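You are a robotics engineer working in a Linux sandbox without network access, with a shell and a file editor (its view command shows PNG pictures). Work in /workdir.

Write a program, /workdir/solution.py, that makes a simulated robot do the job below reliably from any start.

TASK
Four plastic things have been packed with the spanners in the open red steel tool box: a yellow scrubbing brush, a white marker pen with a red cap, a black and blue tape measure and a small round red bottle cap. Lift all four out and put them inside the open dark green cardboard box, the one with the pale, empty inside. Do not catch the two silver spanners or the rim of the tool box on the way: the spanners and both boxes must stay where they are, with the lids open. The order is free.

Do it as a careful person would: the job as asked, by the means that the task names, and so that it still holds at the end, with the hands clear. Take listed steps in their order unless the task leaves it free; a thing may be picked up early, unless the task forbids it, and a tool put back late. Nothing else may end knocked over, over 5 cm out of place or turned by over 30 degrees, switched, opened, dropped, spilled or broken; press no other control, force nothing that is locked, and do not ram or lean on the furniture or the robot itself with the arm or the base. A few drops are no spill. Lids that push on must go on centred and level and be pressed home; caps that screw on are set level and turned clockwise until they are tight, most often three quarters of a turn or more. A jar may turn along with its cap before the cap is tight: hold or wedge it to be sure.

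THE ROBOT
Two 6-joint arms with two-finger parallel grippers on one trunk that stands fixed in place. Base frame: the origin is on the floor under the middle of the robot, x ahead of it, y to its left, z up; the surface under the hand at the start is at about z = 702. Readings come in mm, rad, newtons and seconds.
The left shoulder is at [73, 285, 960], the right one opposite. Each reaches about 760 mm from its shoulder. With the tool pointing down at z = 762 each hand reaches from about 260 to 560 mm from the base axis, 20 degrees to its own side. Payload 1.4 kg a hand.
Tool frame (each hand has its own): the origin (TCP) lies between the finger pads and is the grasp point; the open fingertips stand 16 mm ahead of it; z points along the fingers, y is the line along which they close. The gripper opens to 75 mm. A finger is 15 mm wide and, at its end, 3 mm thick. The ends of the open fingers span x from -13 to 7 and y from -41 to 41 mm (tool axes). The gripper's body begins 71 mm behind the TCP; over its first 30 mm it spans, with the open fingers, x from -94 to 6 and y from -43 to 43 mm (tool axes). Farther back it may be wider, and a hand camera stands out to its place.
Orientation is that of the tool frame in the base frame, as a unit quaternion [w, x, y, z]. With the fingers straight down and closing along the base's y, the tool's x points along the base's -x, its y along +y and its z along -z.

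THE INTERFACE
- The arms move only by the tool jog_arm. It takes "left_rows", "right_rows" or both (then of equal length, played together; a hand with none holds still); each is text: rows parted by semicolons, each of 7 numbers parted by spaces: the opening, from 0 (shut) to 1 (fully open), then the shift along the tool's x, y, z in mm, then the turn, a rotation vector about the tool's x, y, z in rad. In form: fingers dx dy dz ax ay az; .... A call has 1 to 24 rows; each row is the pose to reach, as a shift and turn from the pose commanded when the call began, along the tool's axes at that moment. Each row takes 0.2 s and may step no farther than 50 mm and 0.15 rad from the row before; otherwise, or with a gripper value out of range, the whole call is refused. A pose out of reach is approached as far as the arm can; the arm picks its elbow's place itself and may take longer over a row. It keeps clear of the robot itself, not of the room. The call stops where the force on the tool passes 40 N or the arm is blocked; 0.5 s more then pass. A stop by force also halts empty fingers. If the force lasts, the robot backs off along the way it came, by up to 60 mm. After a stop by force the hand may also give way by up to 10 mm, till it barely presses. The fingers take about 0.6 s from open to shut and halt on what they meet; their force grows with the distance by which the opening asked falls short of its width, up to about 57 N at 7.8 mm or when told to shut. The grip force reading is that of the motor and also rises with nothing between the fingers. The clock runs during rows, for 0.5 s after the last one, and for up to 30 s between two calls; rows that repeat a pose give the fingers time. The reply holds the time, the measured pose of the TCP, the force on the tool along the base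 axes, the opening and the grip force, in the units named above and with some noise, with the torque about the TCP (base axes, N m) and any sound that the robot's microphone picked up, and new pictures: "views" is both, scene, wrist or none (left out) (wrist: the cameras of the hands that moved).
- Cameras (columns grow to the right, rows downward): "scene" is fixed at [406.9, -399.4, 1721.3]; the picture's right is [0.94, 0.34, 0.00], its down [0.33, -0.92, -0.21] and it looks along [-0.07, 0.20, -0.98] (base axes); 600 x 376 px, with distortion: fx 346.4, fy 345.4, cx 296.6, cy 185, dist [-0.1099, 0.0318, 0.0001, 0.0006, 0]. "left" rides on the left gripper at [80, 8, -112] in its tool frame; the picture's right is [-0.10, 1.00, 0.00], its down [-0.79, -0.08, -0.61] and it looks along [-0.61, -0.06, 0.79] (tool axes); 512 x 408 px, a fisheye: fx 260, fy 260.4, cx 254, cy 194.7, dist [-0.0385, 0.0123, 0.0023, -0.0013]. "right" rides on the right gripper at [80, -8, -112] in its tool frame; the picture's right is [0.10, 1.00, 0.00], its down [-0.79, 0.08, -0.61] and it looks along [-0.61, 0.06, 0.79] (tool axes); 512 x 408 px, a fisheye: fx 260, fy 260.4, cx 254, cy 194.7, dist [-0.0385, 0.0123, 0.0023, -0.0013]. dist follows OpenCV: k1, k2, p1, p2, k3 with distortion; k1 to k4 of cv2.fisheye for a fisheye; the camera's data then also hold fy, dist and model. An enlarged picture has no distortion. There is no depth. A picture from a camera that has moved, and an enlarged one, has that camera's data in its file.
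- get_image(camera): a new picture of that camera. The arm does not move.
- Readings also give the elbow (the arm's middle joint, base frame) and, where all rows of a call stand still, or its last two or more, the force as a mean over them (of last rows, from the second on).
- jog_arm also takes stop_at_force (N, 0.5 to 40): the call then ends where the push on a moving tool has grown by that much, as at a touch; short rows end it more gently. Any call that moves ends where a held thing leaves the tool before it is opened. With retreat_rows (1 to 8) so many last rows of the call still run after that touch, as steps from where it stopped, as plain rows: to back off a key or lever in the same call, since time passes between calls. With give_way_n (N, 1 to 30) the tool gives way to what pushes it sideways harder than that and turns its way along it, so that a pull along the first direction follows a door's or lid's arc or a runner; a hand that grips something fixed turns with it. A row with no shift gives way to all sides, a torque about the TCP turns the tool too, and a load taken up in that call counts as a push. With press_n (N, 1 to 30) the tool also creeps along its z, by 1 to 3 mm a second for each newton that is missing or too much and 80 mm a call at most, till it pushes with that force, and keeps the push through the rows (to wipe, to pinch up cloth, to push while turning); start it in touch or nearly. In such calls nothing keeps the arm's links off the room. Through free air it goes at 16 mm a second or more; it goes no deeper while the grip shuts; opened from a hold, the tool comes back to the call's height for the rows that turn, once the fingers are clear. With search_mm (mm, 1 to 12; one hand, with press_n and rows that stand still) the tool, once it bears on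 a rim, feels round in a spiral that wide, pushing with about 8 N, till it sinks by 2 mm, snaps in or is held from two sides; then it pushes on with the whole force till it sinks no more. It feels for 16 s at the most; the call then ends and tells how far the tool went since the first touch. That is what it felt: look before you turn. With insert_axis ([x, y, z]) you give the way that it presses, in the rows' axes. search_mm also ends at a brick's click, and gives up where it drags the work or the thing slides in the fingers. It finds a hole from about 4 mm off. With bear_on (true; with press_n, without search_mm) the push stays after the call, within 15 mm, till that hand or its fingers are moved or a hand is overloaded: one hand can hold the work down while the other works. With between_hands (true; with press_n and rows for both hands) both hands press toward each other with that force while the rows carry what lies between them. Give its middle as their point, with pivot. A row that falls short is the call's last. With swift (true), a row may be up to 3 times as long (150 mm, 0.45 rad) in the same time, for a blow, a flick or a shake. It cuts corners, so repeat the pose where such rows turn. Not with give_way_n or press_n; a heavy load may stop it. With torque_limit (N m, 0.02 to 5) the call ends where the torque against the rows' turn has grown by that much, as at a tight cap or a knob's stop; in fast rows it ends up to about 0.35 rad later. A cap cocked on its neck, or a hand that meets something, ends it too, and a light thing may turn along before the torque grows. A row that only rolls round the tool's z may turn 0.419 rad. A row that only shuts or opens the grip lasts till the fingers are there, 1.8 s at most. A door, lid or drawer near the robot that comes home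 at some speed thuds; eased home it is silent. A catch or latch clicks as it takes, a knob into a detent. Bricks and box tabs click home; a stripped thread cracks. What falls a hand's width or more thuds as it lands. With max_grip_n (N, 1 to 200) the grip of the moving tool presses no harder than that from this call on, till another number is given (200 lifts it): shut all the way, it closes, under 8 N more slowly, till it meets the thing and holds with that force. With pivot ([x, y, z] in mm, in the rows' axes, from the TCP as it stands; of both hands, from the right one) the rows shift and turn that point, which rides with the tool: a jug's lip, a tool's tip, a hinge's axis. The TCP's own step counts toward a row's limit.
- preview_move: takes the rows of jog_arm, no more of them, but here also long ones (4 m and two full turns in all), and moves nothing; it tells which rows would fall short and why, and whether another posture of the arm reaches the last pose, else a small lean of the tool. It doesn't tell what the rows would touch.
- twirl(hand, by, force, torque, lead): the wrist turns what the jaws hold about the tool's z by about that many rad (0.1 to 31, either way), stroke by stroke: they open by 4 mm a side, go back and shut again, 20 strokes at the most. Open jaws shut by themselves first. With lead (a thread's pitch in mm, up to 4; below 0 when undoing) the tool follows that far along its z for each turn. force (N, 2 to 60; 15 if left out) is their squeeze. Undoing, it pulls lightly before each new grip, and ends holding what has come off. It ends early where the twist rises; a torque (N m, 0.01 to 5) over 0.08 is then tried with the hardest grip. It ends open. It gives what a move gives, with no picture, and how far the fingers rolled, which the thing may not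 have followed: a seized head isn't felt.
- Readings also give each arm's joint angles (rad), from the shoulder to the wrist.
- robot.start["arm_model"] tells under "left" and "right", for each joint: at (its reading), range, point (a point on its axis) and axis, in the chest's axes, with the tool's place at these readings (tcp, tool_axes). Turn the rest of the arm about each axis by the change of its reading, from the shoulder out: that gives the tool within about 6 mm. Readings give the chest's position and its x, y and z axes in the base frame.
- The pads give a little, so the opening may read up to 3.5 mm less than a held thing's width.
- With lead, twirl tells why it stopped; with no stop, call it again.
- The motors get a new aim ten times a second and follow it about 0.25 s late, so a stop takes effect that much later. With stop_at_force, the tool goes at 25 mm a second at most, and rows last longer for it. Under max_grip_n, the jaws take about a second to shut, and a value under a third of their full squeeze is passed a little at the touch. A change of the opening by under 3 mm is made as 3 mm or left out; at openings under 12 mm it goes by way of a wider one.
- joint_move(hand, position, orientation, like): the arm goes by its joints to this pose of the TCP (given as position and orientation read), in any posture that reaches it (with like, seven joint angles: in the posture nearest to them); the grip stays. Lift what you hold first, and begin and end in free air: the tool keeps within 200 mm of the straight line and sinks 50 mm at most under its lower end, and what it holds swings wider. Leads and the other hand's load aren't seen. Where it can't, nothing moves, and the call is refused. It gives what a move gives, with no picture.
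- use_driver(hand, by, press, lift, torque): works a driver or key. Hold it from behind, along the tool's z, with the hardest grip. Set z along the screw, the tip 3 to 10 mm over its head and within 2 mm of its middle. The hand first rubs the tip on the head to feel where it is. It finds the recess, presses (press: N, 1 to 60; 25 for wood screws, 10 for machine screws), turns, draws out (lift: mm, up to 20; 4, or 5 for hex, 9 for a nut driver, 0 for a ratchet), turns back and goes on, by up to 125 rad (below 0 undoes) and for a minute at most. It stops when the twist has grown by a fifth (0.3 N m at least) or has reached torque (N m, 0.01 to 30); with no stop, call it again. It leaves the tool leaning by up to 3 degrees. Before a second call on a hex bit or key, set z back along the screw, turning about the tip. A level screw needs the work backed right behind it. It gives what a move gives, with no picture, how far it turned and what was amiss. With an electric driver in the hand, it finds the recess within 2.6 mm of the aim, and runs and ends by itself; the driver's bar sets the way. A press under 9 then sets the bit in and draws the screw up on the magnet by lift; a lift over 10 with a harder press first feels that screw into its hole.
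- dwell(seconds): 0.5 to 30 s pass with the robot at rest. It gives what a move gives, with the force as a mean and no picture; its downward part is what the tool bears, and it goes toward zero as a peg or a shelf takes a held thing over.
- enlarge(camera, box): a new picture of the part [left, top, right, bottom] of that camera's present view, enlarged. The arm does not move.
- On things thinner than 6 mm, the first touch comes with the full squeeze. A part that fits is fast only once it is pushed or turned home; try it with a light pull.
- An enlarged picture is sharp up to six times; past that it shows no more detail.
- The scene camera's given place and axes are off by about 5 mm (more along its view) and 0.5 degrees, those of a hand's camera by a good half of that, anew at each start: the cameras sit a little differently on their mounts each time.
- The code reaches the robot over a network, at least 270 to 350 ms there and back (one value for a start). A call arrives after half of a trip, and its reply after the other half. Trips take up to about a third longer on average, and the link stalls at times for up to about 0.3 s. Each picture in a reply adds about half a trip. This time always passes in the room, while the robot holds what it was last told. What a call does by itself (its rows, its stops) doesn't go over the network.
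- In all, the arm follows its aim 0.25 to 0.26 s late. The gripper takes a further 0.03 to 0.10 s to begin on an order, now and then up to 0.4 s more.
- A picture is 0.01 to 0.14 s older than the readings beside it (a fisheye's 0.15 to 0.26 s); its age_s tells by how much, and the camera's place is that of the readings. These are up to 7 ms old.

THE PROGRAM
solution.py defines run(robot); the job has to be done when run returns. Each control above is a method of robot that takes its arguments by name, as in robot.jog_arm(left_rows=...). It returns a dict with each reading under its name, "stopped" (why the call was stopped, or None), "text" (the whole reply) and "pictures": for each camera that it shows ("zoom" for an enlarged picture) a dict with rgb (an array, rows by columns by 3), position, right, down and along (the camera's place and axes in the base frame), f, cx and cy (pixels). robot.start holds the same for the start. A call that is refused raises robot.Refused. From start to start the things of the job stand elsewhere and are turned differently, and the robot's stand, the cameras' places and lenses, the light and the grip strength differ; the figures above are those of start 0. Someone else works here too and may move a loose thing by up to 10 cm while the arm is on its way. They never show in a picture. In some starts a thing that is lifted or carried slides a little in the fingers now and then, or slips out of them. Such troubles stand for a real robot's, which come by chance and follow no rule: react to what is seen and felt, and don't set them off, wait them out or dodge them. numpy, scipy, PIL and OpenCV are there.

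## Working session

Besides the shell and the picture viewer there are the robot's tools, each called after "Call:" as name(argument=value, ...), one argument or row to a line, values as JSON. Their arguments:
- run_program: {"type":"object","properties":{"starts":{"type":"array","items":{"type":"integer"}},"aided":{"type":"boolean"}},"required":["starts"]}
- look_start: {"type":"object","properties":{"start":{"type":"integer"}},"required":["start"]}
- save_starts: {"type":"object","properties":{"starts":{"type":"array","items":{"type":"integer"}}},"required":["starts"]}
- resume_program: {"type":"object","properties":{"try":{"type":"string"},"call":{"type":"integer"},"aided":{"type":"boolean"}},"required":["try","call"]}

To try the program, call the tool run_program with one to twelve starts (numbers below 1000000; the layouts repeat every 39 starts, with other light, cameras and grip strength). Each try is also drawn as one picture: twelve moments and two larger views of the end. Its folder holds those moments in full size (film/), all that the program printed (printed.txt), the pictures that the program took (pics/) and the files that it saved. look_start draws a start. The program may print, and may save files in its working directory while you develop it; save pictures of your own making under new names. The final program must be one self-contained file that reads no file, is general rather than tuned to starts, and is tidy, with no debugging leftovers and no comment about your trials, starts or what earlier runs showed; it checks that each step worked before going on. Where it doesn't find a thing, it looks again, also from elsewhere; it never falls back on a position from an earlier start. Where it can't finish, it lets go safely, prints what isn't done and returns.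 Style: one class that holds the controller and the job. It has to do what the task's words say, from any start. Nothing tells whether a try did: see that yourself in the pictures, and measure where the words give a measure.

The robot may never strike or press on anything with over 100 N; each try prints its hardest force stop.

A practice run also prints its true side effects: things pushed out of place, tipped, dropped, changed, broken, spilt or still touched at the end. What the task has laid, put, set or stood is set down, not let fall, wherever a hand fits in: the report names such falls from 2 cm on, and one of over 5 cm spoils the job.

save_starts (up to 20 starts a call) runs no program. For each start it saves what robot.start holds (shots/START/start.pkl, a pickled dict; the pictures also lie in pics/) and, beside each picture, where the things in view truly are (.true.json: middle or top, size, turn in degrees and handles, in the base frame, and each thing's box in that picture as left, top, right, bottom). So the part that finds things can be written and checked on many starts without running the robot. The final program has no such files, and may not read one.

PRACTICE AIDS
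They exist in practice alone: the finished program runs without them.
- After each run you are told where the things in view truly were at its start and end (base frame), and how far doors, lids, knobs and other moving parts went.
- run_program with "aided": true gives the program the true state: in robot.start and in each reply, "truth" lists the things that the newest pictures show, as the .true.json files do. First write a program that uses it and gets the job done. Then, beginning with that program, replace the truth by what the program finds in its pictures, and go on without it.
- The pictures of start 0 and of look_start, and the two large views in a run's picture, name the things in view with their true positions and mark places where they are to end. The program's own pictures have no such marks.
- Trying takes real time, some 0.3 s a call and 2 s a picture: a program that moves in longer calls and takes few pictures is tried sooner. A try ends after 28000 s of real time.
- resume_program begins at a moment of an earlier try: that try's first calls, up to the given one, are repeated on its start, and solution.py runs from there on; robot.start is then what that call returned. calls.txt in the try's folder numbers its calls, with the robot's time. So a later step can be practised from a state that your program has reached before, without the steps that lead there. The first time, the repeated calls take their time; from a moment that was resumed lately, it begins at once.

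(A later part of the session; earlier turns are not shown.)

```bash
cd /workdir && cat src/c_ctrl.py src/e_look.py
```

```text
# -------------------------------------------------------------------------------------------------- the job

FRICTION = np.array([3, 10, 4, 4, 5, 6]) / 1000     # how far each joint trails its aim, in rad
ARM_DOUBT = np.r_[np.array([1.5, 1.2, 1.2, 2.5, 2.5, 3]) * DEG, 10, 10, 4]
NUDGE = 4.0         # gap credited to things in the green box, where a nudge does no harm
SLIDE = 10.0        # how far a carried thing may slide down in the fingers unnoticed
HOVER = 7.0         # height over a thing's top from which the fingertips press down to drag it
PRESS = 11.0        # how far below the top they are then aimed; the soft arm makes a few newtons of it
AWKWARD = 17        # the cost of a grasp beyond which it is worth shifting the thing first
RASH = 28           # the cost beyond which a shift is not worth its risk
CLASH = 100         # the cost of planning one thing where it bars the way for another


class Job:
    """The controller and the job. A step that goes wrong raises RuntimeError, and the job takes stock anew."""

    def __init__(self, robot):
        self.robot, self.reading = robot, robot.start
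        self.boxes, self.things, self.charts, self.arms = {}, {}, {}, {}
        self.bottles, self.first_scene, self.alarms = [], None, []
        self.tries = dict.fromkeys(TO_MOVE, 0)
        for hand in HANDS:
            mount = inverse(self.read_pose(hand)) @ view_of(robot.start['pictures'][hand]).pose
            self.arms[hand] = Record(
                aim=self.read_joints(hand), sense=np.zeros(6), grip=1.0, mount=mount, drift=0.2,
                fitted=False, error=np.zeros(9), doubt=np.diag(ARM_DOUBT ** 2), seen_at=None, held=None)

    # ------------------------------------------------------------------------------------- where the arms are

    def read_pose(self, hand):
        T = shift(*self.reading[hand + '_position'])
        T[:3, :3] = Rotation.from_quat(np.roll(self.reading[hand + '_orientation'], -1)).as_matrix()
        return T

    def read_joints(self, hand):
        return joints_for(hand, self.read_pose(hand))

    def tool(self, hand, error=None):
        """The tool's true pose: the readings, put right by six joint offsets and a shift."""
        error = self.arms[hand].error if error is None else error
        return shift(*error[6:]) @ tool_pose(hand, self.read_joints(hand) + error[:6])

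    def joints(self, hand):
        return joints_for(hand, self.tool(hand))

    def as_read(self, hand, q):
        """What the readings say at these true joint angles."""
        error = self.arms[hand].error
        return joints_for(hand, shift(*-error[6:]) @ tool_pose(hand, q)) - error[:6]

    def opening(self, hand):
        return self.reading[hand + '_opening']

    # ------------------------------------------------------------------------------------------------ moving

    def jog(self, hand, aims, **options):
        """One call that takes the commanded pose through these joint angles."""
        arm, aims = self.arms[hand], joints_for(hand, tool_pose(hand, aims), least_bend=0.25)
        steps = inverse(tool_pose(hand, arm.aim)) @ tool_pose(hand, aims)
        rows = '; '.join(' '.join(f'{value:.5f}' for value in (arm.grip, *twist_of(T))) for T in steps)
        self.reading = self.robot.jog_arm(**{hand + '_rows': rows}, **options)
        arm.aim = aims[-1]
        if self.reading['stopped']:
            arm.aim, arm.drift = self.read_joints(hand), 1.0
            raise RuntimeError(f'the {hand} arm was stopped: {self.reading["stopped"]}')

    def lead(self, hand, q):
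        """How far the aim has to lead these joint angles, against friction and the load's weight."""
        arm = self.arms[hand]
        return FRICTION * arm.sense + (SHAPES[arm.held.name].weight * sag(hand, q) if arm.held else 0)

    def rows_along(self, hand, path, room, speed):
        """Readings to pass through, one for each row: short steps where it is tight, and a rest at the end."""
        path = resample(path, 3)
        stride = speed if room is None else np.clip(0.8 * room(path).min(1), 7, speed)[1:]
        path = self.as_read(hand, path)
        tools = tool_pose(hand, path)
        moves = np.array([twist_of(T) for T in inverse(tools[:-1]) @ tools[1:]])
        sweep = np.max([np.linalg.norm(moves[:, :3], axis=1), np.linalg.norm(moves[:, 3:], axis=1) * 300,
                        np.abs(np.diff(path, axis=0) * LEVER).max(1) / 2], axis=0)
        clock = np.r_[0, np.cumsum(sweep / stride)]
        ticks = np.linspace(0, clock[-1], int(clock[-1]) + 2)
        ticks = np.r_[ticks[1:-1], ticks[-1] - 0.3 * ticks[1], ticks[-1], ticks[-1]]
        return np.stack([np.interp(ticks, clock, column) for column in path.T], 1)

    def follow(self, hand, path, room=None, speed=40.0, look=False):
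        """Move along a path of true joint angles. With look, the last reply holds the hand's picture."""
        arm, before = self.arms[hand], self.read_joints(hand)
        rows = self.rows_along(hand, path, room, speed)
        trim = arm.aim - before - self.lead(hand, before)
        parts = np.array_split(rows, (len(rows) + 23) // 24)
        for part in parts:
            aims, travel = [], 0.0
            for q in part:
                step, before = q - before, q
                travel += np.linalg.norm(step * LEVER)
                arm.sense = np.clip(arm.sense + np.where(np.abs(step) * LEVER > 0.25, step / 0.0015, 0), -1, 1)
                trim = trim * np.exp(-np.linalg.norm(step * LEVER) / 40)
                aims.append(q + self.lead(hand, q) + trim)
            views = {'views': 'wrist'} if look and part is parts[-1] else {}
            self.jog(hand, self.ease_in(hand, np.array(aims)), **views)
            off = (tool_pose(hand, before) - self.read_pose(hand))[:3, 3]
            if np.linalg.norm(off) > 30:
                raise RuntimeError(f'the {hand} arm is {np.linalg.norm(off):.0f} mm off its path')
            if travel > 80:     # after a stop the commanded pose is known only roughly, and is learnt anew
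                arm.aim = arm.aim - arm.drift * (before - self.read_joints(hand))
                arm.drift = max(arm.drift / (1 + arm.drift), 0.05)

    def ease_in(self, hand, aims):
        """Shorten any row that would be too long a step from the one before."""
        before = self.arms[hand].aim
        for aim in aims:
            step = twist_of(inverse(tool_pose(hand, before)) @ tool_pose(hand, aim))
            excess = max(np.linalg.norm(step[:3]) / 47, np.linalg.norm(step[3:]) / 0.14, 1)
            aim[:] = before = before + (aim - before) / excess
        return aims

    def settle(self, hand, q, tolerance):
        """Correct what friction and sag have left, until the fingertips stand at their goal or something is in the way."""
        before = np.inf
        for _ in range(3):
            miss = np.linalg.norm((self.tool(hand) - tool_pose(hand, q))[:3, 3])
            if miss < tolerance or miss > 0.8 * before:
                break
            before = miss
            self.follow(hand, [self.joints(hand), q], speed=8)

    def relieve(self, hand):
        """Stop pressing on whatever is in the way."""
        self.jog(hand, self.ease_in(hand, np.linspace(self.arms[hand].aim, self.read_joints(hand), 4)[1:]))

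    def set_grip(self, hand, opening, **options):
        self.arms[hand].grip = float(np.clip(opening / FULL_OPENING, 0, 1))
        self.jog(hand, self.arms[hand].aim[None], **options)

    def go(self, hand, q, target=None, look=False):
        room = self.room_now(hand, target)
        self.follow(hand, self.path_to(hand, q, room), room, look=look)

    def approach(self, hand, path, place, look, target=None):
        """Follow the path into a place, with stops from which the hand's camera can tell where the hand is.
        At each, look(picture) gives the goal anew. The last stretch is left to the caller."""
        located, room = False, self.room_now(hand, target)
        for distance in (170, 90, 35):
            path = resample(path, 3)
            steps = np.linalg.norm(np.diff(tool_pose(hand, path)[:, :3, 3], axis=0), axis=1)
            stop, tight = np.searchsorted(np.cumsum(steps), steps.sum() - np.array([distance, 90])) + 1
            if distance > 90 and (stop == 1 or room(path[stop:tight + 1]).min() > 18):
                continue
            stop = next((i for i in range(stop, 5 * located, -3) if self.has_sight(hand, path[i], place)), None)
            if stop is None:
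                continue
            self.follow(hand, path[:stop + 1], room, look=True)
            picture, path = self.reading['pictures'][hand], path[stop:]
            if self.locate(hand, picture, place):
                located, goal = True, look(picture)
                room = self.room_now(hand, target)
                path = self.bend(hand, path, goal, room)
            elif not located:
                raise RuntimeError(f'the {hand} hand does not see what it should in front of it')
        return path, room

    def park(self, hand, target=None):
        if np.abs(self.read_joints(hand) - PARKED).max() > 0.25:
            self.go(hand, PARKED, target)

    # ------------------------------------------------------------------------- where the hand truly is

    def hand_view(self, hand, picture):
        view = view_of(picture)
        view.pose = self.tool(hand) @ self.arms[hand].mount
        return view

    def blockers(self, hand, without=(), tool=None):
        """What may stand between this hand's camera and the floor."""
        tool, held = self.tool(hand) if tool is None else tool, self.arms[hand].held
        return (self.surroundings(hand, without)[1:] + hand_solids(tool, self.opening(hand))
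                + (thing_solids(held.name, tool @ held.carried) if held and held.name not in without else []))

    def has_sight(self, hand, q, place):
        """Would the hand's camera see enough of the place, at these joint angles, to tell where it is?"""
        chart, tool = self.charts[place], tool_pose(hand, q)
        if place == 'card':
            marks = apply(self.boxes[place], BOXES[place].edges[0, ::3] * [0.96, 0.96, 1])
        else:
            marks = self.floor_points(place, 1)
            marks = marks[np.linalg.norm(marks - tool[:3, 3], axis=1) < 450]
            marks = marks[in_sight(chart.view, marks, chart.blockers)]
        view = Record(pose=tool @ self.arms[hand].mount, lens=self.robot.start['pictures'][hand])
        return in_sight(view, marks, self.blockers(hand, tool=tool)).sum() >= 40

    def locate(self, hand, picture, place):
        return self.watch_box(hand, picture) if place == 'card' else self.register(hand, picture, self.charts[place])

    def doubt_now(self, hand):
        """The covariance of the arm's error, which grows with the change of posture since the last look."""
        arm = self.arms[hand]
        moved = 0 if arm.seen_at is None else np.linalg.norm((self.read_joints(hand) - arm.seen_at) * LEVER)
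        return arm.doubt + np.diag((ARM_DOUBT * (0.03 + min(moved / 1600, 0.25))) ** 2)

    def fit_arm(self, hand, picture, points, uv, prior, doubt):
        """The arm's error that best explains why the points show at uv, and the doubt that is left."""
        arm, view = self.arms[hand], view_of(picture)

        def shown(error):
            view.pose = self.tool(hand, error) @ arm.mount
            return pixels(view, points).ravel()

        error = arm.error
        for _ in range(5):
            now = shown(error)
            slope = np.array([shown(error + step) - now for step in np.diag(ARM_DOUBT / 50)]).T / (ARM_DOUBT / 50)
            miss = uv.ravel() - now
            weight = min(25 / len(points), 1) / (1 + (miss / max(2 * np.median(np.abs(miss)), 1.5)) ** 2)
            left = inverse((slope.T * weight) @ slope + inverse(doubt))
            error = error + left @ ((slope.T * weight) @ miss + inverse(doubt) @ (prior - error))
        return error, left

    def register(self, hand, picture, chart):
        """Put the arm's error right by matching the ground in the picture with a chart of it. False if it fails."""
        arm, q = self.arms[hand], self.read_joints(hand)
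        prior, doubt = arm.error, self.doubt_now(hand)
        for step, size, reach in ((2.5, 8, 20 if arm.seen_at is None else 11), (1.8, 8, 5), (1.25, 10, 3)):
            view = self.hand_view(hand, picture)
            old = sheet_of(chart.view, chart.frame, chart.half, step, chart.blockers)
            new = sheet_of(view, chart.frame, chart.half, step, self.blockers(hand))
            points, seen = matches(old, new, size, reach)
            agree = np.zeros(len(points), bool)
            if len(points) >= 8:
                agree = cv2.findHomography(points[:, :2], seen[:, :2], cv2.RANSAC, 1.3 * step)[1].ravel() > 0
            if agree.sum() < 14:
                arm.error = prior
                DEBUG('register failed', step, len(points), agree.sum())
                return False
            arm.error, left = self.fit_arm(hand, picture, points[agree], pixels(view, seen[agree]), prior, doubt)
        arm.doubt, arm.seen_at = left, q
        DEBUG('register', agree.sum(), (self.tool(hand) - self.tool(hand, prior))[:3, 3])
        return True

    def watch_box(self, hand, picture):
        """Put the arm's error right by the edges of the green box."""
        arm, q, T = self.arms[hand], self.read_joints(hand), self.boxes['card']
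        view, box = self.hand_view(hand, picture), BOXES['card']
        seen, share = trace(view, box.edges, T, self.blockers(hand), (14, 14, 10, 8))
        points = box.edges[0, ::6]
        DEBUG('box', (seen - T)[:3, 3], share)
        if share < 0.7 or np.linalg.norm(apply(seen, points) - apply(T, points), axis=1).max() > 28:
            return False
        points = points[framed(view, pixels(view, apply(seen, points)))]
        arm.error, arm.doubt = self.fit_arm(hand, picture, apply(T, points), pixels(view, apply(seen, points)),
                                            arm.error, self.doubt_now(hand))
        arm.seen_at = q
        return True

    def watch_things(self, hand, picture, target):
        """Check the plastic things near the target against where they are believed to be."""
        view, place = self.hand_view(hand, picture), self.place_of(self.things[target])
        for name, T in list(self.things.items()):
            if name in TO_MOVE and self.place_of(T) == place:
                seen, agreed = recheck(view, name, T, self.blockers(hand, (name,)), place != 'steel')
                if agreed > (-0.1 if name == target else -0.5) and shift_between(seen, T) < 15:
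                    self.things[name] = seen if name == target else T
                elif not any(name == other and shift_between(T, pose) < 5 for other, pose in self.alarms):
                    self.alarms.append((name, T))       # if the survey finds it there after all, it is trusted
                    raise RuntimeError(f'the {name} is not where it was')

    # ------------------------------------------------------------------------------------- mapping the bench

    def picture(self, camera):
        return self.robot.get_image(camera=camera)['pictures'][camera]

    def zoom(self, points):
        """An enlarged view of the scene round these points."""
        scene = view_of(self.robot.start['pictures']['scene'])
        uv, size = pixels(scene, points), np.array(scene.rgb.shape[1::-1])
        uv = uv[(uv > -99).all(1)]
        box = np.r_[np.clip(uv.min(0), 0, size - 40), np.clip(uv.max(0) + 1, 40, size)]
        return view_of(self.robot.enlarge(camera='scene', box=[int(v) for v in box])['pictures']['zoom'])

    def robot_solids(self):
        return TRUNK + [s for hand in HANDS for s in arm_solids(hand, self.joints(hand))]

    def footprints(self):
        return np.vstack([apply(T, oblong(*BOXES[name].half, 0))[:, :2] for name, T in self.boxes.items()])

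    def place_of(self, T):
        for name, box in self.boxes.items():
            if (np.abs((inverse(box) @ T)[:2, 3]) < BOXES[name].half).all():
                return name
        return 'bench'

    def set_out(self):
        """Find the tool box, whose lid stands high, before the arms move."""
        scene = view_of(self.robot.start['pictures']['scene'])
        steel = find_box(bench_sheet(scene, self.robot_solids()), BOXES['steel'])
        if steel is not None:
            self.boxes['steel'] = steel

    def map_box(self, name, scene):
        """Fit the box where it was last seen, or else search the whole bench for it."""
        box, old = BOXES[name], self.boxes.get(name)
        others = [s for other, T in self.boxes.items() if other != name for s in BOXES[other].solids(T)]
        for attempt in range(name not in self.charts, 3):
            T = find_box(bench_sheet(scene, self.robot_solids()), box) if attempt else old
            if T is None:
                continue
            view = self.zoom(apply(T, box.frame))
            blockers, guess = self.robot_solids() + others, T
            for spread in (12, 5):
                T, share = trace(view, box.edges, T, blockers + box.solids(T @ shift(z=-3)), (spread, spread, 0, spread))
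            DEBUG('map', name, attempt, T[:2, 3], yaw_of(T) / DEG, share)
            if share > 0.72 and (attempt or np.abs(apply(T, box.frame) - apply(guess, box.frame)).max() < 8):
                break
        else:
            raise RuntimeError(f'the {name} box is not to be seen')
        if attempt:
            for thing, pose in self.things.items():
                if self.place_of(pose) == name:
                    self.things[thing] = T @ inverse(old) @ pose
        self.boxes[name] = T
        self.charts[name] = Record(view=view, frame=T @ shift(z=FLOOR), half=box.half, suspect=None)

    def map_bench(self, scene):
        """Chart the bench round the boxes. A stray thing can only be where it has changed, or out of sight."""
        low, high = self.footprints().min(0) - 170, self.footprints().max(0) + 170
        frame, half = shift(*(low + high) / 2, BENCH), (high - low) / 2
        before, now = (sheet_of(view, frame, half, 4.0, self.surroundings(None)[1:]) for view in (self.first_scene, scene))
        change = blur(np.abs(np.log((now.rgb + 10) / (before.rgb + 10))).max(-1), 1) > 0.2
        self.charts['bench'] = Record(view=self.zoom(apply(frame, oblong(*half, 0))), frame=frame, half=half,
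                                      suspect=cv2.dilate(np.float32(change | (now.seen == 0)), np.ones((9, 9))))

    def find_bottles(self, scene):
        """Whatever could be a tall red bottle beside the boxes; the arms keep off it."""
        tool_box = solid(self.boxes['steel'], (-210, -140, BENCH), (210, 170, 810))
        for _ in range(3):
            sheet = bench_sheet(scene, self.robot_solids() + self.surroundings(None)[1:] + [tool_box], 800.0)
            patches = cv2.erode(np.float32(clue(sheet, 'ruddy') > 0.5), np.ones((5, 5)))
            clue(sheet, 'dark')[cv2.dilate(patches, np.ones((29, 29))) == 0] = 0      # its dark cap is close to red
            T, area = best_fit(sheet, 'bottle', shift(z=BENCH))
            if area < 1500:
                break
            DEBUG('bottle', T[:2, 3], area)
            self.bottles.append(T)

    def seek(self, place, view, blockers):
        """Hunt in this view of a place for the things that are missing."""
        chart = self.charts[place]
        for name in TO_FIND:
            if name not in self.things and (name in TO_MOVE or place == 'steel'):
                frame = chart.frame @ shift(z=np.ptp(corners_of(name)[:, 2]) / 2)
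                known = [s for other, T in self.things.items() for s in thing_solids(other, T)]
                step = 1.0 if place in BOXES else 2.0
                sheet = sheet_of(view, frame, chart.half, step, blockers + known, place != 'steel')
                if chart.suspect is not None:
                    sheet.seen *= cv2.resize(chart.suspect, sheet.seen.shape[::-1])
                T = hunt(sheet, name, chart.frame[2, 3])
                if T is not None and self.place_of(T) == place:
                    self.things[name] = T
                    DEBUG('found', name, place, T[:3, 3], yaw_of(T) / DEG, T[2, 2])

    def missing(self):
        return [name for name in TO_MOVE if name not in self.things]

    def survey(self):
        """Park the arms and find out where everything is now."""
        for hand in HANDS:
            self.park(hand)
        scene = view_of(self.picture('scene'))
        for name in ('card', 'steel'):
            self.map_box(name, scene)
        if self.first_scene is None:
            self.first_scene = scene
            self.find_bottles(scene)
        self.charts.pop('bench', None)
        if any(self.place_of(T) == 'bench' for T in self.things.values()):
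            self.map_bench(scene)
        doubtful = {}
        for name, T in list(self.things.items()):
            place, blockers = self.place_of(T), self.robot_solids() + self.surroundings(None, (name,))[1:]
            self.things[name], agreed = recheck(self.charts[place].view, name, T, blockers, place != 'steel')
            if agreed < (0.6 if name in TO_MOVE else 0.4) or shift_between(self.things[name], T) > 6:
                doubtful[name] = self.things.pop(name), agreed
        fixtures = self.robot_solids() + self.surroundings(None, TO_FIND)[1:]
        for place in ('steel', 'card'):
            self.seek(place, self.charts[place].view, fixtures)
        for name, (T, agreed) in doubtful.items():
            if agreed > 0.15:
                self.things.setdefault(name, T)
        if self.missing() and scene is not self.first_scene:
            if 'bench' not in self.charts:
                self.map_bench(scene)
            self.seek('bench', self.charts['bench'].view, fixtures)
        for chart in self.charts.values():
            chart.blockers = self.robot_solids() + self.surroundings(None)[1:]
        for place in self.charts:
            self.look_round(place)

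    def floor_points(self, place, height=10):
        chart = self.charts[place]
        return apply(chart.frame, grid(*[np.arange(20 - h, h - 19, 15) for h in chart.half], (height,)).T)

    def look_round(self, place):
        """Look for missing things with a hand's camera, in the parts of a place that the scene camera can't see."""
        chart, points = self.charts[place], self.floor_points(place)
        if place == 'bench':
            points = points[[self.place_of(shift(*point)) == place for point in points]]
        points = points[~in_sight(chart.view, points, chart.blockers)]
        for _ in range(3):
            if not self.missing() or len(points) < 3:
                return
            hand, q, share = max(((hand, *self.viewpoint(hand, points)) for hand in HANDS), key=lambda v: v[2])
            if not share:
                return
            self.get_bearings(hand)
            self.park(other_than(hand))
            self.go(hand, q, look=True)
            picture = self.reading['pictures'][hand]
            if self.locate(hand, picture, place):
                view = self.hand_view(hand, picture)
                self.seek(place, view, self.blockers(hand, TO_FIND))
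                points = points[~in_sight(view, points, self.blockers(hand))]

    def fit_camera(self, hand):
        """Find how the camera sits on the hand, from the outline of the open fingers."""
        arm, view = self.arms[hand], view_of(self.picture(hand))
        view.pose = arm.mount
        fingers, share = trace(view, FINGER_EDGES, shift(), [], (6, 6, 6, 0.3))
        DEBUG('fingers', fingers[:3, 3], share)
        arm.fitted = share > 0.6 and np.abs(fingers[:3, 3]).max() < 12
        if arm.fitted:
            arm.mount = inverse(fingers) @ arm.mount

    def get_bearings(self, hand):
        """Before an arm first works close to things, learn its error from a roomy look into the tool box."""
        chart, points = self.charts['steel'], self.floor_points('steel')
        if not self.arms[hand].fitted and self.opening(hand) > FULL_OPENING - 1:
            self.fit_camera(hand)
        for _ in range(3):
            if self.arms[hand].seen_at is not None:
                return
            self.park(other_than(hand))
            q = self.viewpoint(hand, points[in_sight(chart.view, points, chart.blockers)])[0]
            if q is not None:
                self.go(hand, q, look=True)
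                self.register(hand, self.reading['pictures'][hand], chart)
        if self.arms[hand].seen_at is None:
            raise RuntimeError(f'the {hand} hand does not see where it is')
```

```bash
cd /workdir && cat src/d_plan.py
```

```text
    # ------------------------------------------------------------------------------------------ room to move

    def surroundings(self, hand, without=()):
        """Everything that this arm must keep off, as solids."""
        level = FLOOR if len(self.boxes) == 2 else 910      # keep high until the bench has been mapped
        solids = [solid(shift(), (-2000, -2000, 0), (2000, 2000, level), tag='floor')] + TRUNK
        for name, T in self.boxes.items():
            solids += BOXES[name].solids(T)
        for name, T in self.things.items():
            if name not in without:
                solids += thing_solids(name, T, 'packed' if self.place_of(T) == 'card' else name)
        for T in self.bottles:
            solids += thing_solids('bottle', T)
        return solids + (arm_solids(other_than(hand), self.joints(other_than(hand))) if hand else [])

    def room(self, hand, opening, solids, load=None, target=None, floor=6.0):
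        """A function from joint angles to the gap left to each solid. load: balls that ride with the tool.
        Gaps that are narrow on purpose (to the floor, to the target) are credited with an allowance."""
        balls = hand_balls(hand, opening) + ([load] if load is not None else [])
        tags = np.array([s.tag for s in solids])
        allowance = np.zeros((4 + len(balls), len(solids)), np.float32)
        allowance[0, tags == 'trunk'] = FAR
        allowance[4, tags == 'floor'] = floor
        allowance[4, np.isin(tags, SPANNERS)] = 5
        allowance[4:6, tags == target] = 8
        allowance[8:, tags == 'floor'] = floor + 3 + SLIDE
        allowance[8:, np.isin(tags, TO_FIND + ('card',))] = 5
        allowance[4:, tags == 'packed'] = NUDGE
        allowance[8:, tags == 'packed'] = NUDGE + 5

        def measure(q):
            links = link_poses(hand, np.atleast_2d(q))
            groups = list(zip(links, LINK_BALLS)) + [(links[-1], b) for b in balls]
            return np.minimum(gaps(groups, solids) + allowance, FAR).min(1)
        return measure

    def room_with(self, grasp):
        """The room for a hand with a load, which may hang lower than it was taken."""
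        lower = inverse(grasp.origin) @ shift(z=-SLIDE) @ grasp.origin
        load = np.vstack([balls_of(grasp.name, grasp.carried @ T) for T in (shift(), lower)])
        return self.room(grasp.hand, grasp.hold.width, self.surroundings(grasp.hand, (grasp.name,)), load)

    def room_now(self, hand, target=None):
        """The room for the hand as it is, with what it holds."""
        arm = self.arms[hand]
        if arm.held:
            return self.room_with(arm.held)
        return self.room(hand, arm.grip * FULL_OPENING, self.surroundings(hand), target=target)

    def slack(self, hand, q):
        """How far these true joint angles are from a limit, from full stretch, or from folding over the shoulder."""
        read = self.as_read(hand, q)
        bend = np.maximum(np.minimum(read[..., 2], q[..., 2] + 0.1) - STRAIGHT, 0)
        upper, fore, wrist = np.moveaxis(np.cumsum(read[..., 1:4], -1), -1, 0)
        out = 20 + 264 * np.sin(upper) + 245 * np.sin(fore) - 60 * np.cos(fore) + 74 * np.sin(wrist)
        return np.min([np.minimum(read - LIMITS[:, 0], LIMITS[:, 1] - read).min(-1), 0.65 * bend ** 2 - 0.05,
                       (out - 110) / 200], axis=0)

    def rate(self, hand, tools, room):
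        """Joint angles for the tool poses and what it costs to stand there (infinite where it can't be done)."""
        q = joints_for(hand, tools)
        slack = self.slack(hand, q)
        cost = np.full(len(q), np.inf)
        able = slack > 0.06
        if able.any():
            gap = room(q[able])
            cost[able] = np.where(gap.min(1) > 5, risk(gap).sum(1) + (0.12 / slack[able]) ** 2, np.inf)
        return q, cost

    # --------------------------------------------------------------------------------------------------- paths

    def way_out(self, hand, q, room):
        """Steps from a tight spot up into open space, by a beam search that keeps the gaps wide."""
        trails, costs = q[None, None], np.zeros(1)
        for _ in range(32):
            if room(trails[0, -1]).min() > 32 or tool_pose(hand, trails[0, -1])[2, 3] > 1060:
                break
            parent = np.arange(240) % len(trails)
            step = RANDOM.normal(size=(240, 6)) * [4, 4, 3, 2 * DEG, 2 * DEG, 2.5 * DEG] + [0, 0, 7, 0, 0, 0]
            step[:len(trails)] = [0, 0, 9, 0, 0, 0]
            s = step.T
            tools = shift(*s[:3]) @ tool_pose(hand, trails[parent, -1]) @ turn(0, s[3]) @ turn(1, s[4]) @ turn(2, s[5])
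            new = joints_for(hand, tools)
            slack = self.slack(hand, new)
            cost = (0.7 * costs[parent] + risk(room(new)).sum(1) + (0.08 / np.maximum(slack, 0.002)) ** 2
                    - 0.04 * s[2])
            best = np.argsort(cost)[:16]
            trails, costs = np.concatenate([trails[parent[best]], new[best, None]], 1), cost[best]
        return trails[0]

    def bridge(self, hand, start, goal, room):
        """A route between two open spots, by trees grown from both ends; None if none is found."""
        need = min(room(start).min() - 1, room(goal).min() - 1, 24)
        trees = [[[start]], [[goal]]]

        def grow(tree, aim):
            route = min(tree, key=lambda r: np.linalg.norm((r[-1] - aim) * LEVER))
            line = resample([route[-1], aim], 14)[1:]
            free = np.cumprod((room(line).min(1) > need) & (self.slack(hand, line) > 0)).sum()
            tree += [route + [line[i]] for i in range(free - 1, -1, -5)]
            return route + [line[free - 1]] if free else route, free == len(line)

        for attempt in range(1500):
            side = attempt % 2
            spread = RANDOM.normal(size=6) * [0.4, 0.5, 0.4, 0.5, 0.4, 0.5] * RANDOM.uniform(0.2, 1.3)
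            aim = start + RANDOM.uniform() * (goal - start) + spread - [0, 0.3, 0, 0.15, 0, 0]
            route = grow(trees[side], aim)[0] if attempt else [start]
            back, met = grow(trees[1 - side], route[-1])
            if met:
                return np.array(back + route[::-1] if side else route + back[::-1])
            need = max(need * 0.998, min(need, 8))
        return None

    def shorten(self, hand, path, room):
        """Straighten stretches of the path, some joints at a time, wherever that leaves room enough."""
        def ease(q):
            return np.minimum(np.c_[room(q).min(1), 200 * self.slack(hand, q)], 30)

        for _ in range(3):
            path = resample(path, 12)
            before = ease(path)
            for _ in range(40):
                i, j = np.sort(RANDOM.choice(len(path), 2, replace=False)) + [0, 1]
                joints = RANDOM.uniform(size=6) < RANDOM.uniform(0.3, 1.3)
                trial = np.where(joints, np.linspace(path[i], path[j - 1], j - i), path[i:j])
                if (ease(trial) > before[i:j] - 0.01).all():
                    path[i:j] = trial
        return path

    def relax(self, hand, path, room, rounds, loaded=False):
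        """Pull the path short and smooth while pushing it away from obstacles and joint limits."""
        if loaded:
            fence = ConvexHull(np.vstack([self.footprints(), tool_pose(hand, path[0])[:2, 3]])).equations
            up = tool_pose(hand, path[0])[2, :3]

        def field(q):
            gap = room(q)
            cost = risk(gap, 22).sum(1) + (0.08 / np.maximum(self.slack(hand, q), 0.01)) ** 2
            if loaded:      # carry over the boxes, and upright
                tools = tool_pose(hand, q)
                beyond = (tools[:, :2, 3] @ fence[:, :2].T + fence[:, 2]).max(1) + 40
                cost += (np.maximum(beyond, 0) / 35) ** 2 + 4 * (1 - tools[:, 2, :3] @ up)
            return cost, gap.min()

        def total(p):
            length = np.linalg.norm(np.diff(p, axis=0) * LEVER, axis=1).sum()
            cost, tightest = field(resample(p, 5))
            return (cost[1:] + cost[:-1] + 1).mean() * length, tightest

        (cost, tightest), stride, history = total(path), 4.0, [np.inf] * 15
        for _ in range(rounds):
            trial, history = resample(path, 10), history + [cost]
            n = len(trial) - 2
            if n < 1 or cost > 0.98 * history[-16]:
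                break
            probes = trial[1:-1, None] + np.vstack([np.zeros(6), np.diag(0.7 / LEVER)])
            values = field(probes.reshape(-1, 6))[0].reshape(n, 7)
            slope = (values[:, 1:] - values[:, :1]) / 0.7
            slope -= np.diff(trial * LEVER, 2, axis=0) * (0.5 + np.minimum(values[:, :1], 1.5)) / 100
            along = (trial[2:] - trial[:-2]) * LEVER
            slope -= along * ((slope * along).sum(1) / ((along ** 2).sum(1) + 1e-6))[:, None]
            slope /= np.maximum(np.linalg.norm(slope, axis=1, keepdims=True) / 0.4, 1)
            step = np.linalg.solve(RANDOM.uniform(2.02, 2.4) * np.eye(n) - np.eye(n, k=1) - np.eye(n, k=-1), slope)
            trial[1:-1] -= stride * step / max(np.linalg.norm(step, axis=1).max(), 1e-6) / LEVER
            trial_cost, trial_tightest = total(trial)
            if trial_cost < cost and trial_tightest >= min(tightest, 8) - 0.01:
                path, cost, tightest, stride = trial, trial_cost, trial_tightest, min(stride * 1.4, 16)
            else:
                stride = stride / 2 if stride > 1 else 6.0
        return path

    def is_clear(self, hand, path, room, gap=5):
        """Does the path keep within reach and leave this gap, or about as much as its ends do?"""
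        path = resample(path, 4)
        left, slack = room(path).min(1), self.slack(hand, path)
        return left.min() > min(left[0] - 2, left[-1] - 2, gap) and slack.min() > min(slack[0] - 0.005, 0)

    def route(self, hand, start, goal, room, loaded=False):
        """A clear path in true joint angles; None if none is found."""
        if self.slack(hand, goal) < 0:
            return None
        line = resample([start, goal], 5)
        if len(line) < 30 and self.is_clear(hand, line, room, 8):
            return self.relax(hand, line, room, 30)
        for _ in range(2):
            head, tail = self.way_out(hand, start, room), self.way_out(hand, goal, room)
            middle = self.bridge(hand, head[-1], tail[-1], room)
            if middle is not None:
                path = self.shorten(hand, np.vstack([head, middle, tail[::-1]]), room)
                path = resample(self.relax(hand, path, room, 60, loaded), 5)
                for i in range(len(path) - 8, 0, -12):      # each tight stretch once more, by itself
                    a, b = max(i - 24, 0), i + 8
                    if room(path[a:b]).min() < 22:
                        path = np.vstack([path[:a], resample(self.relax(hand, path[a:b], room, 25, loaded), 5), path[b:]])
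                if self.is_clear(hand, path, room):
                    return path
        return None

    def path_to(self, hand, goal, room, loaded=False):
        path = self.route(hand, self.joints(hand), goal, room, loaded)
        if path is None:
            raise RuntimeError(f'there is no clear path for the {hand} arm')
        return path

    def bend(self, hand, path, goal, room):
        """The path, changed to end at a new goal and to suit what has just been seen."""
        bent = self.relax(hand, resample(path + np.linspace(0, 1, len(path))[:, None] * (goal - path[-1]), 3), room, 20)
        return bent if self.is_clear(hand, bent, room) else self.path_to(hand, goal, room)

    # ------------------------------------------------------------------------------------- grasps and places

    def grasps(self, name, T, hand, without=(), spare=24, lift=0):
        """The good ways for this hand to take the thing at T, best first.
        spare: how much wider than the thing the fingers open; lift: how far their tips keep off the floor."""
        others = self.surroundings(None, (*without, name))
        solids, level, found = others + thing_solids(name, T), level_of(name, T), []
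        for h in SHAPES[name].holds:
            axis, point = T[:3, :3] @ h.axis, apply(T, h.point)[0]
            if abs(axis[2]) > 0.5:
                continue
            opening = min(h.width + spare, FULL_OPENING)
            flip, skew, roll, pitch = grid((-90, 90), h.skews, h.rolls, range(-50, 31, 10)) * DEG
            tools, squared = (shift(*point) @ turn(2, np.arctan2(axis[1], axis[0]) + flip + a) @ DOWN @ turn(0, b)
                              @ turn(1, pitch) @ shift(1, 0, -6) for a, b in ((skew, roll), (0, roll * (not h.flat))))
            tips = hand_balls(hand, opening)[0]
            rise = level + 1.5 + lift - (apply(tools, tips)[..., 2] - tips[:, 3]).min(1)
            rise = shift(z=rise if point[2] < level + 14 else np.maximum(rise, 0))
            tools, carried = rise @ tools, inverse(rise @ squared) @ T      # the pads square the thing as they shut
            q, cost = self.rate(hand, tools, self.room(hand, opening, solids, target=name, floor=FAR))
            cost += (h.cost + lift + (pitch / (40 * DEG)) ** 2 + (skew / (9 * DEG)) ** 2
                     + 2 * (roll / max(max(h.rolls) * DEG, 0.1)) ** 2)
            shut = gaps([(tools, np.vstack(hand_balls(hand, h.width)[:2]))], others[1:]).min((1, 2))
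            found += [Record(name=name, hand=hand, hold=h, opening=opening, tool=tools[i], q=q[i], cost=cost[i],
                             carried=carried[i], origin=T)      # nothing else may come between the fingers
                      for i in np.flatnonzero(np.isfinite(cost) & (shut > -1))]
        return sorted(found, key=lambda g: g.cost)

    def choice_of_grasps(self, name, T, without=(), count=14, extra=0):
        """For each hand some good grasps that differ, with an extra cost on each."""
        choice = []
        for hand in HANDS:
            kept, found = [], self.grasps(name, T, hand, without)
            if not found or found[0].cost > AWKWARD / 2:
                found += [g for spare, lift in ((12, 0), (24, 4), (12, 4))
                          for g in self.grasps(name, T, hand, without, spare, lift)]
            found.sort(key=lambda g: g.cost)
            while found and len(kept) < count:
                kept.append(found[0])
                offsets = np.array([g.carried for g in found]) - found[0].carried
                apart = np.linalg.norm(offsets / [0.42, 0.42, 0.42, 18], axis=(1, 2))
                found = [g for g, distance in zip(found, apart) if distance > 1]
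            for g in kept:
                g.cost += extra + (self.arms[hand].seen_at is None)
            choice += kept
        return sorted(choice, key=lambda g: g.cost)

    def spots(self, name, T, box, without=(), rise=0):
        """Poses in which the thing, lying as it does at T, fits on the floor of a box, and what each costs."""
        half, poses = np.array(BOXES[box].half) - [10, 7], []
        *steps, yaw_step = (18, 7, 15) if box == 'card' else (18, 25, 30)
        for yaw in np.arange(0, 360, yaw_step) * DEG:
            outline = apply(turn(2, yaw) @ attitude_of(T), corners_of(name))[:, :2]
            low, high = -half - outline.min(0), half - outline.max(0)
            if (low < high).all():
                x, y = grid(*[np.linspace(a, b, int((b - a) / step) + 2) for a, b, step in zip(low, high, steps)])
                poses.append(self.boxes[box] @ planar(x, y, yaw) @ attitude_of(T))
        poses = set_down(name, np.concatenate(poses), FLOOR + rise)
        solids = self.surroundings(None, (*without, name))
        gap = gaps([(poses, filling_of(name))], solids[1:])[:, 0]
        free = RANDOM.permutation(np.flatnonzero(gap.min(1) > 0))[:900]
        return poses[free], risk(gap[free] + [5 + 2 * (s.tag == 'packed') for s in solids[1:]]).sum(1), solids

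    def placings(self, grasps, poses, costs, solids):
        """For each pose of the thing, the cheapest of the grasps that can set it down there; best first."""
        best, lowest = {}, np.full(len(poses), np.inf)
        for g, lean in product(grasps, (0, -10, 10)):
            extra = g.cost + abs(lean) / 3
            todo = np.flatnonzero(lowest > costs + extra + 2)
            if len(todo):
                things = poses[todo] @ inverse(g.carried) @ turn(1, lean * DEG) @ g.carried
                things[:, :2, 3] = poses[todo, :2, 3]
                things = set_down(g.name, things, level_of(g.name, poses[todo]))
                tools = things @ inverse(g.carried)
                q, cost = self.rate(g.hand, tools, self.room(g.hand, g.hold.width + 12, solids, floor=FAR))
                cost += costs[todo] + extra + 0.15 * np.abs(q - g.q).max(1)
                for k in np.flatnonzero(cost < lowest[todo]):
                    best[todo[k]] = Record(grasp=g, thing=poses[todo[k]], tool=tools[k], q=q[k], cost=cost[k])
                    lowest[todo[k]] = cost[k]
        return sorted(best.values(), key=lambda p: p.cost)

    def options(self, name, box, without=(), rise=0):
        """Ways to move the thing into a box, best first."""
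        T = self.things[name]
        return self.placings(self.choice_of_grasps(name, T, without), *self.spots(name, T, box, without, rise))

    def prospects(self, name, without=()):
        """Ways to pack the thing, with those that may open up once it has been shifted to a handier place."""
        T = self.things.get(name, shift())
        handy = set_down(name, self.boxes['card'] @ attitude_of(T), FLOOR)
        grasps = self.choice_of_grasps(name, T, without) if name in self.things else []
        grasps += self.choice_of_grasps(name, handy, TO_MOVE, 4, AWKWARD)
        return self.placings(grasps, *self.spots(name, T, 'card', without))

    def leave_room(self, options, later):
        """The option that is cheapest once the things that come later have been fitted in as well, and that cost."""
        names, lists = [options[0].grasp.name], [options]
        for name in later:
            ways = self.prospects(name, names)
            if ways:
                names, lists = names + [name], lists + [ways]
        lists = [ways[:100] + ways[100::len(ways) // 300 + 1] for ways in lists]

        def hindrance(first, second):
            ways = lists[second]
            solids = [s for way in lists[first] for s in thing_solids(names[first], way.thing)]
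            tools, grasp = np.array([way.tool for way in ways]), ways[0].grasp
            groups = [(np.array([way.thing for way in ways]), filling_of(names[second]) - [0, 0, 0, 3])]
            groups += [(tools, balls) for balls in hand_balls(grasp.hand, grasp.hold.width + 12)[:3]]
            gap = gaps(groups, solids).reshape(len(ways), len(groups), len(lists[first]), -1).min((1, 3)).T + NUDGE
            return risk(gap) + CLASH * (gap < 7.5)

        order = sorted(range(len(names)), key=lambda i: len(lists[i]))
        picks, costs = np.zeros((1, 0), int), np.zeros(1)
        for n, i in enumerate(order):
            total = costs[:, None] + [way.cost for way in lists[i]]
            for column, j in enumerate(order[:n]):
                total += (hindrance(j, i) if j < i else hindrance(i, j).T)[picks[:, column]]
            rows, new = np.unravel_index(np.argsort(total, axis=None)[:6000], total.shape)
            picks, costs = np.c_[picks[rows], new], total[rows, new]
        DEBUG('pack', [(names[i][:4], round(float(lists[i][k].cost), 1)) for i, k in zip(order, picks[0])], costs[0])
        return lists[0][picks[0, order.index(0)]], costs[0]

    def best_repacking(self, name, packed):
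        """A move within the green box that makes room for this thing; None if none does."""
        found = [(None, CLASH)]
        for other in packed:
            ways = self.prospects(name, (other,)) and self.options(other, 'card')
            if ways:
                found.append(self.leave_room(ways, [name]))
        return min(found, key=lambda pair: pair[1])[0]

    def drags(self, name, hand):
        """Ways to slide the thing along under the shut fingertips: the tool's poses, and where the thing ends."""
        T, solids = self.things[name], self.surroundings(None, (name,))
        corners, tips = apply(T, corners_of(name)), hand_balls(hand, 0)[0]
        top = np.r_[corners[:, :2].mean(0), corners[:, 2].max()]
        room = self.room(hand, 0, solids, floor=FAR)

        def touching(p):
            x, y, yaw, roll, pitch = p.T
            tools = turn(2, yaw) @ DOWN @ turn(0, roll) @ turn(1, pitch)
            points = apply(tools, tips)
            weight = np.exp(points[..., 2:].min(1, keepdims=True) - points[..., 2:])
            return shift(x, y, 1.5) @ shift(*(top - (points * weight).sum(1) / weight.sum(1)).T) @ tools

        def ease(p):
            q = joints_for(hand, shift(z=HOVER / 2) @ touching(p))
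            return -(risk(room(q)).sum(1) + risk(100 * self.slack(hand, q), 12) + (p ** 2) @ [0.04, 0.04, 0, 2, 2])

        guesses = RANDOM.uniform(-1, 1, (3000, 5)) * [3, 3, np.pi, 0.9, 0.7]
        first = climb(ease, guesses, np.array([2, 2, 0.3, 0.15, 0.15]), 14, 200)[0]
        others, part, ways = [s for s in solids if s.tag != 'floor'], np.linspace(0, 1, 8)[:, None], []
        for length, heading in product((40, 65, 90), np.arange(0, 360, 20) * DEG):
            stroke = length * np.array([np.cos(heading), np.sin(heading)])
            things = shift(*(part * stroke).T) @ T
            gap = gaps([(things, filling_of(name))], others).min((1, 2))
            if gap.min() > min(gap[0] - 1, 12):
                strokes = [touching(first + part * np.r_[stroke, 0, -upright * first[3:]])
                           for upright in (0, 0.25, 0.5, 0.75, 1)]
                costs = [self.rate(hand, shift(z=HOVER / 2) @ tools, room)[1].max() for tools in strokes]
                ways.append(Record(name=name, hand=hand, tools=strokes[np.argmin(costs)], thing=things[-1],
                                   cost=min(costs) + risk(gap.min()) + length / 60))
        return ways

    def best_shift(self, name, within, without=()):
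        """A drag, or a move within the tool box, that brings the cost of packing the thing under this; or None."""
        T = self.things[name]
        spots, shifts = self.spots(name, T, 'card', without), self.options(name, 'steel')
        if name != 'brush':
            shifts += [drag for hand in HANDS for drag in self.drags(name, hand)]
        size, tried, best = np.ptp(corners_of(name)[:, 0]) / 2 * (name not in ROUND), [T], None
        for way in sorted(shifts, key=lambda way: way.cost):
            apart = [np.hypot(np.linalg.norm((way.thing - other)[:2, 3]), size * np.linalg.norm((way.thing - other)[:2, 0]))
                     for other in tried]
            if len(tried) <= 40 and way.cost < min(RASH, within - 4) and min(apart) > 14 + size / 4:
                tried.append(way.thing)
                grasps = [g for g in self.choice_of_grasps(name, way.thing, count=5) if way.cost + g.cost < within]
                way.after = min([then.cost for then in self.placings(grasps, *spots)], default=np.inf)
                if way.cost + way.after < within:
                    best, within = way, way.cost + way.after
        return best

    def viewpoint(self, hand, points):
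        """Joint angles of a roomy pose from which the hand's camera sees most of the points, and that share."""
        solids, arm = self.surroundings(hand), self.arms[hand]
        yaw, roll, pitch, far = RANDOM.uniform((-np.pi, -0.8, -0.8, 210), (np.pi, 0.8, 0.8, 380), (3000, 4)).T
        tools = (shift(*points[RANDOM.integers(len(points), size=3000)].T) @ turn(2, yaw) @ DOWN @ turn(0, roll)
                 @ turn(1, pitch) @ shift(0.26 * far - 80, 0, 112 - 0.97 * far))
        room = self.room(hand, FULL_OPENING, solids)
        q, cost = self.rate(hand, tools, lambda q: room(q) - (12 if arm.seen_at is None else 0))
        cost += 0.3 * np.abs(q - self.joints(hand)).max(1) + far / 400
        points = points[RANDOM.permutation(len(points))[:150]]
        options = [(np.inf, None, 0)]
        for i in np.argsort(cost)[:min(150, np.isfinite(cost).sum())]:
            view = Record(pose=tools[i] @ arm.mount, lens=self.robot.start['pictures'][hand])
            share = in_sight(view, points, solids + hand_solids(tools[i], FULL_OPENING)).mean()
            options.append((cost[i] - 6 * share, q[i], share))
        return min(options, key=lambda option: option[0])[1:]
```

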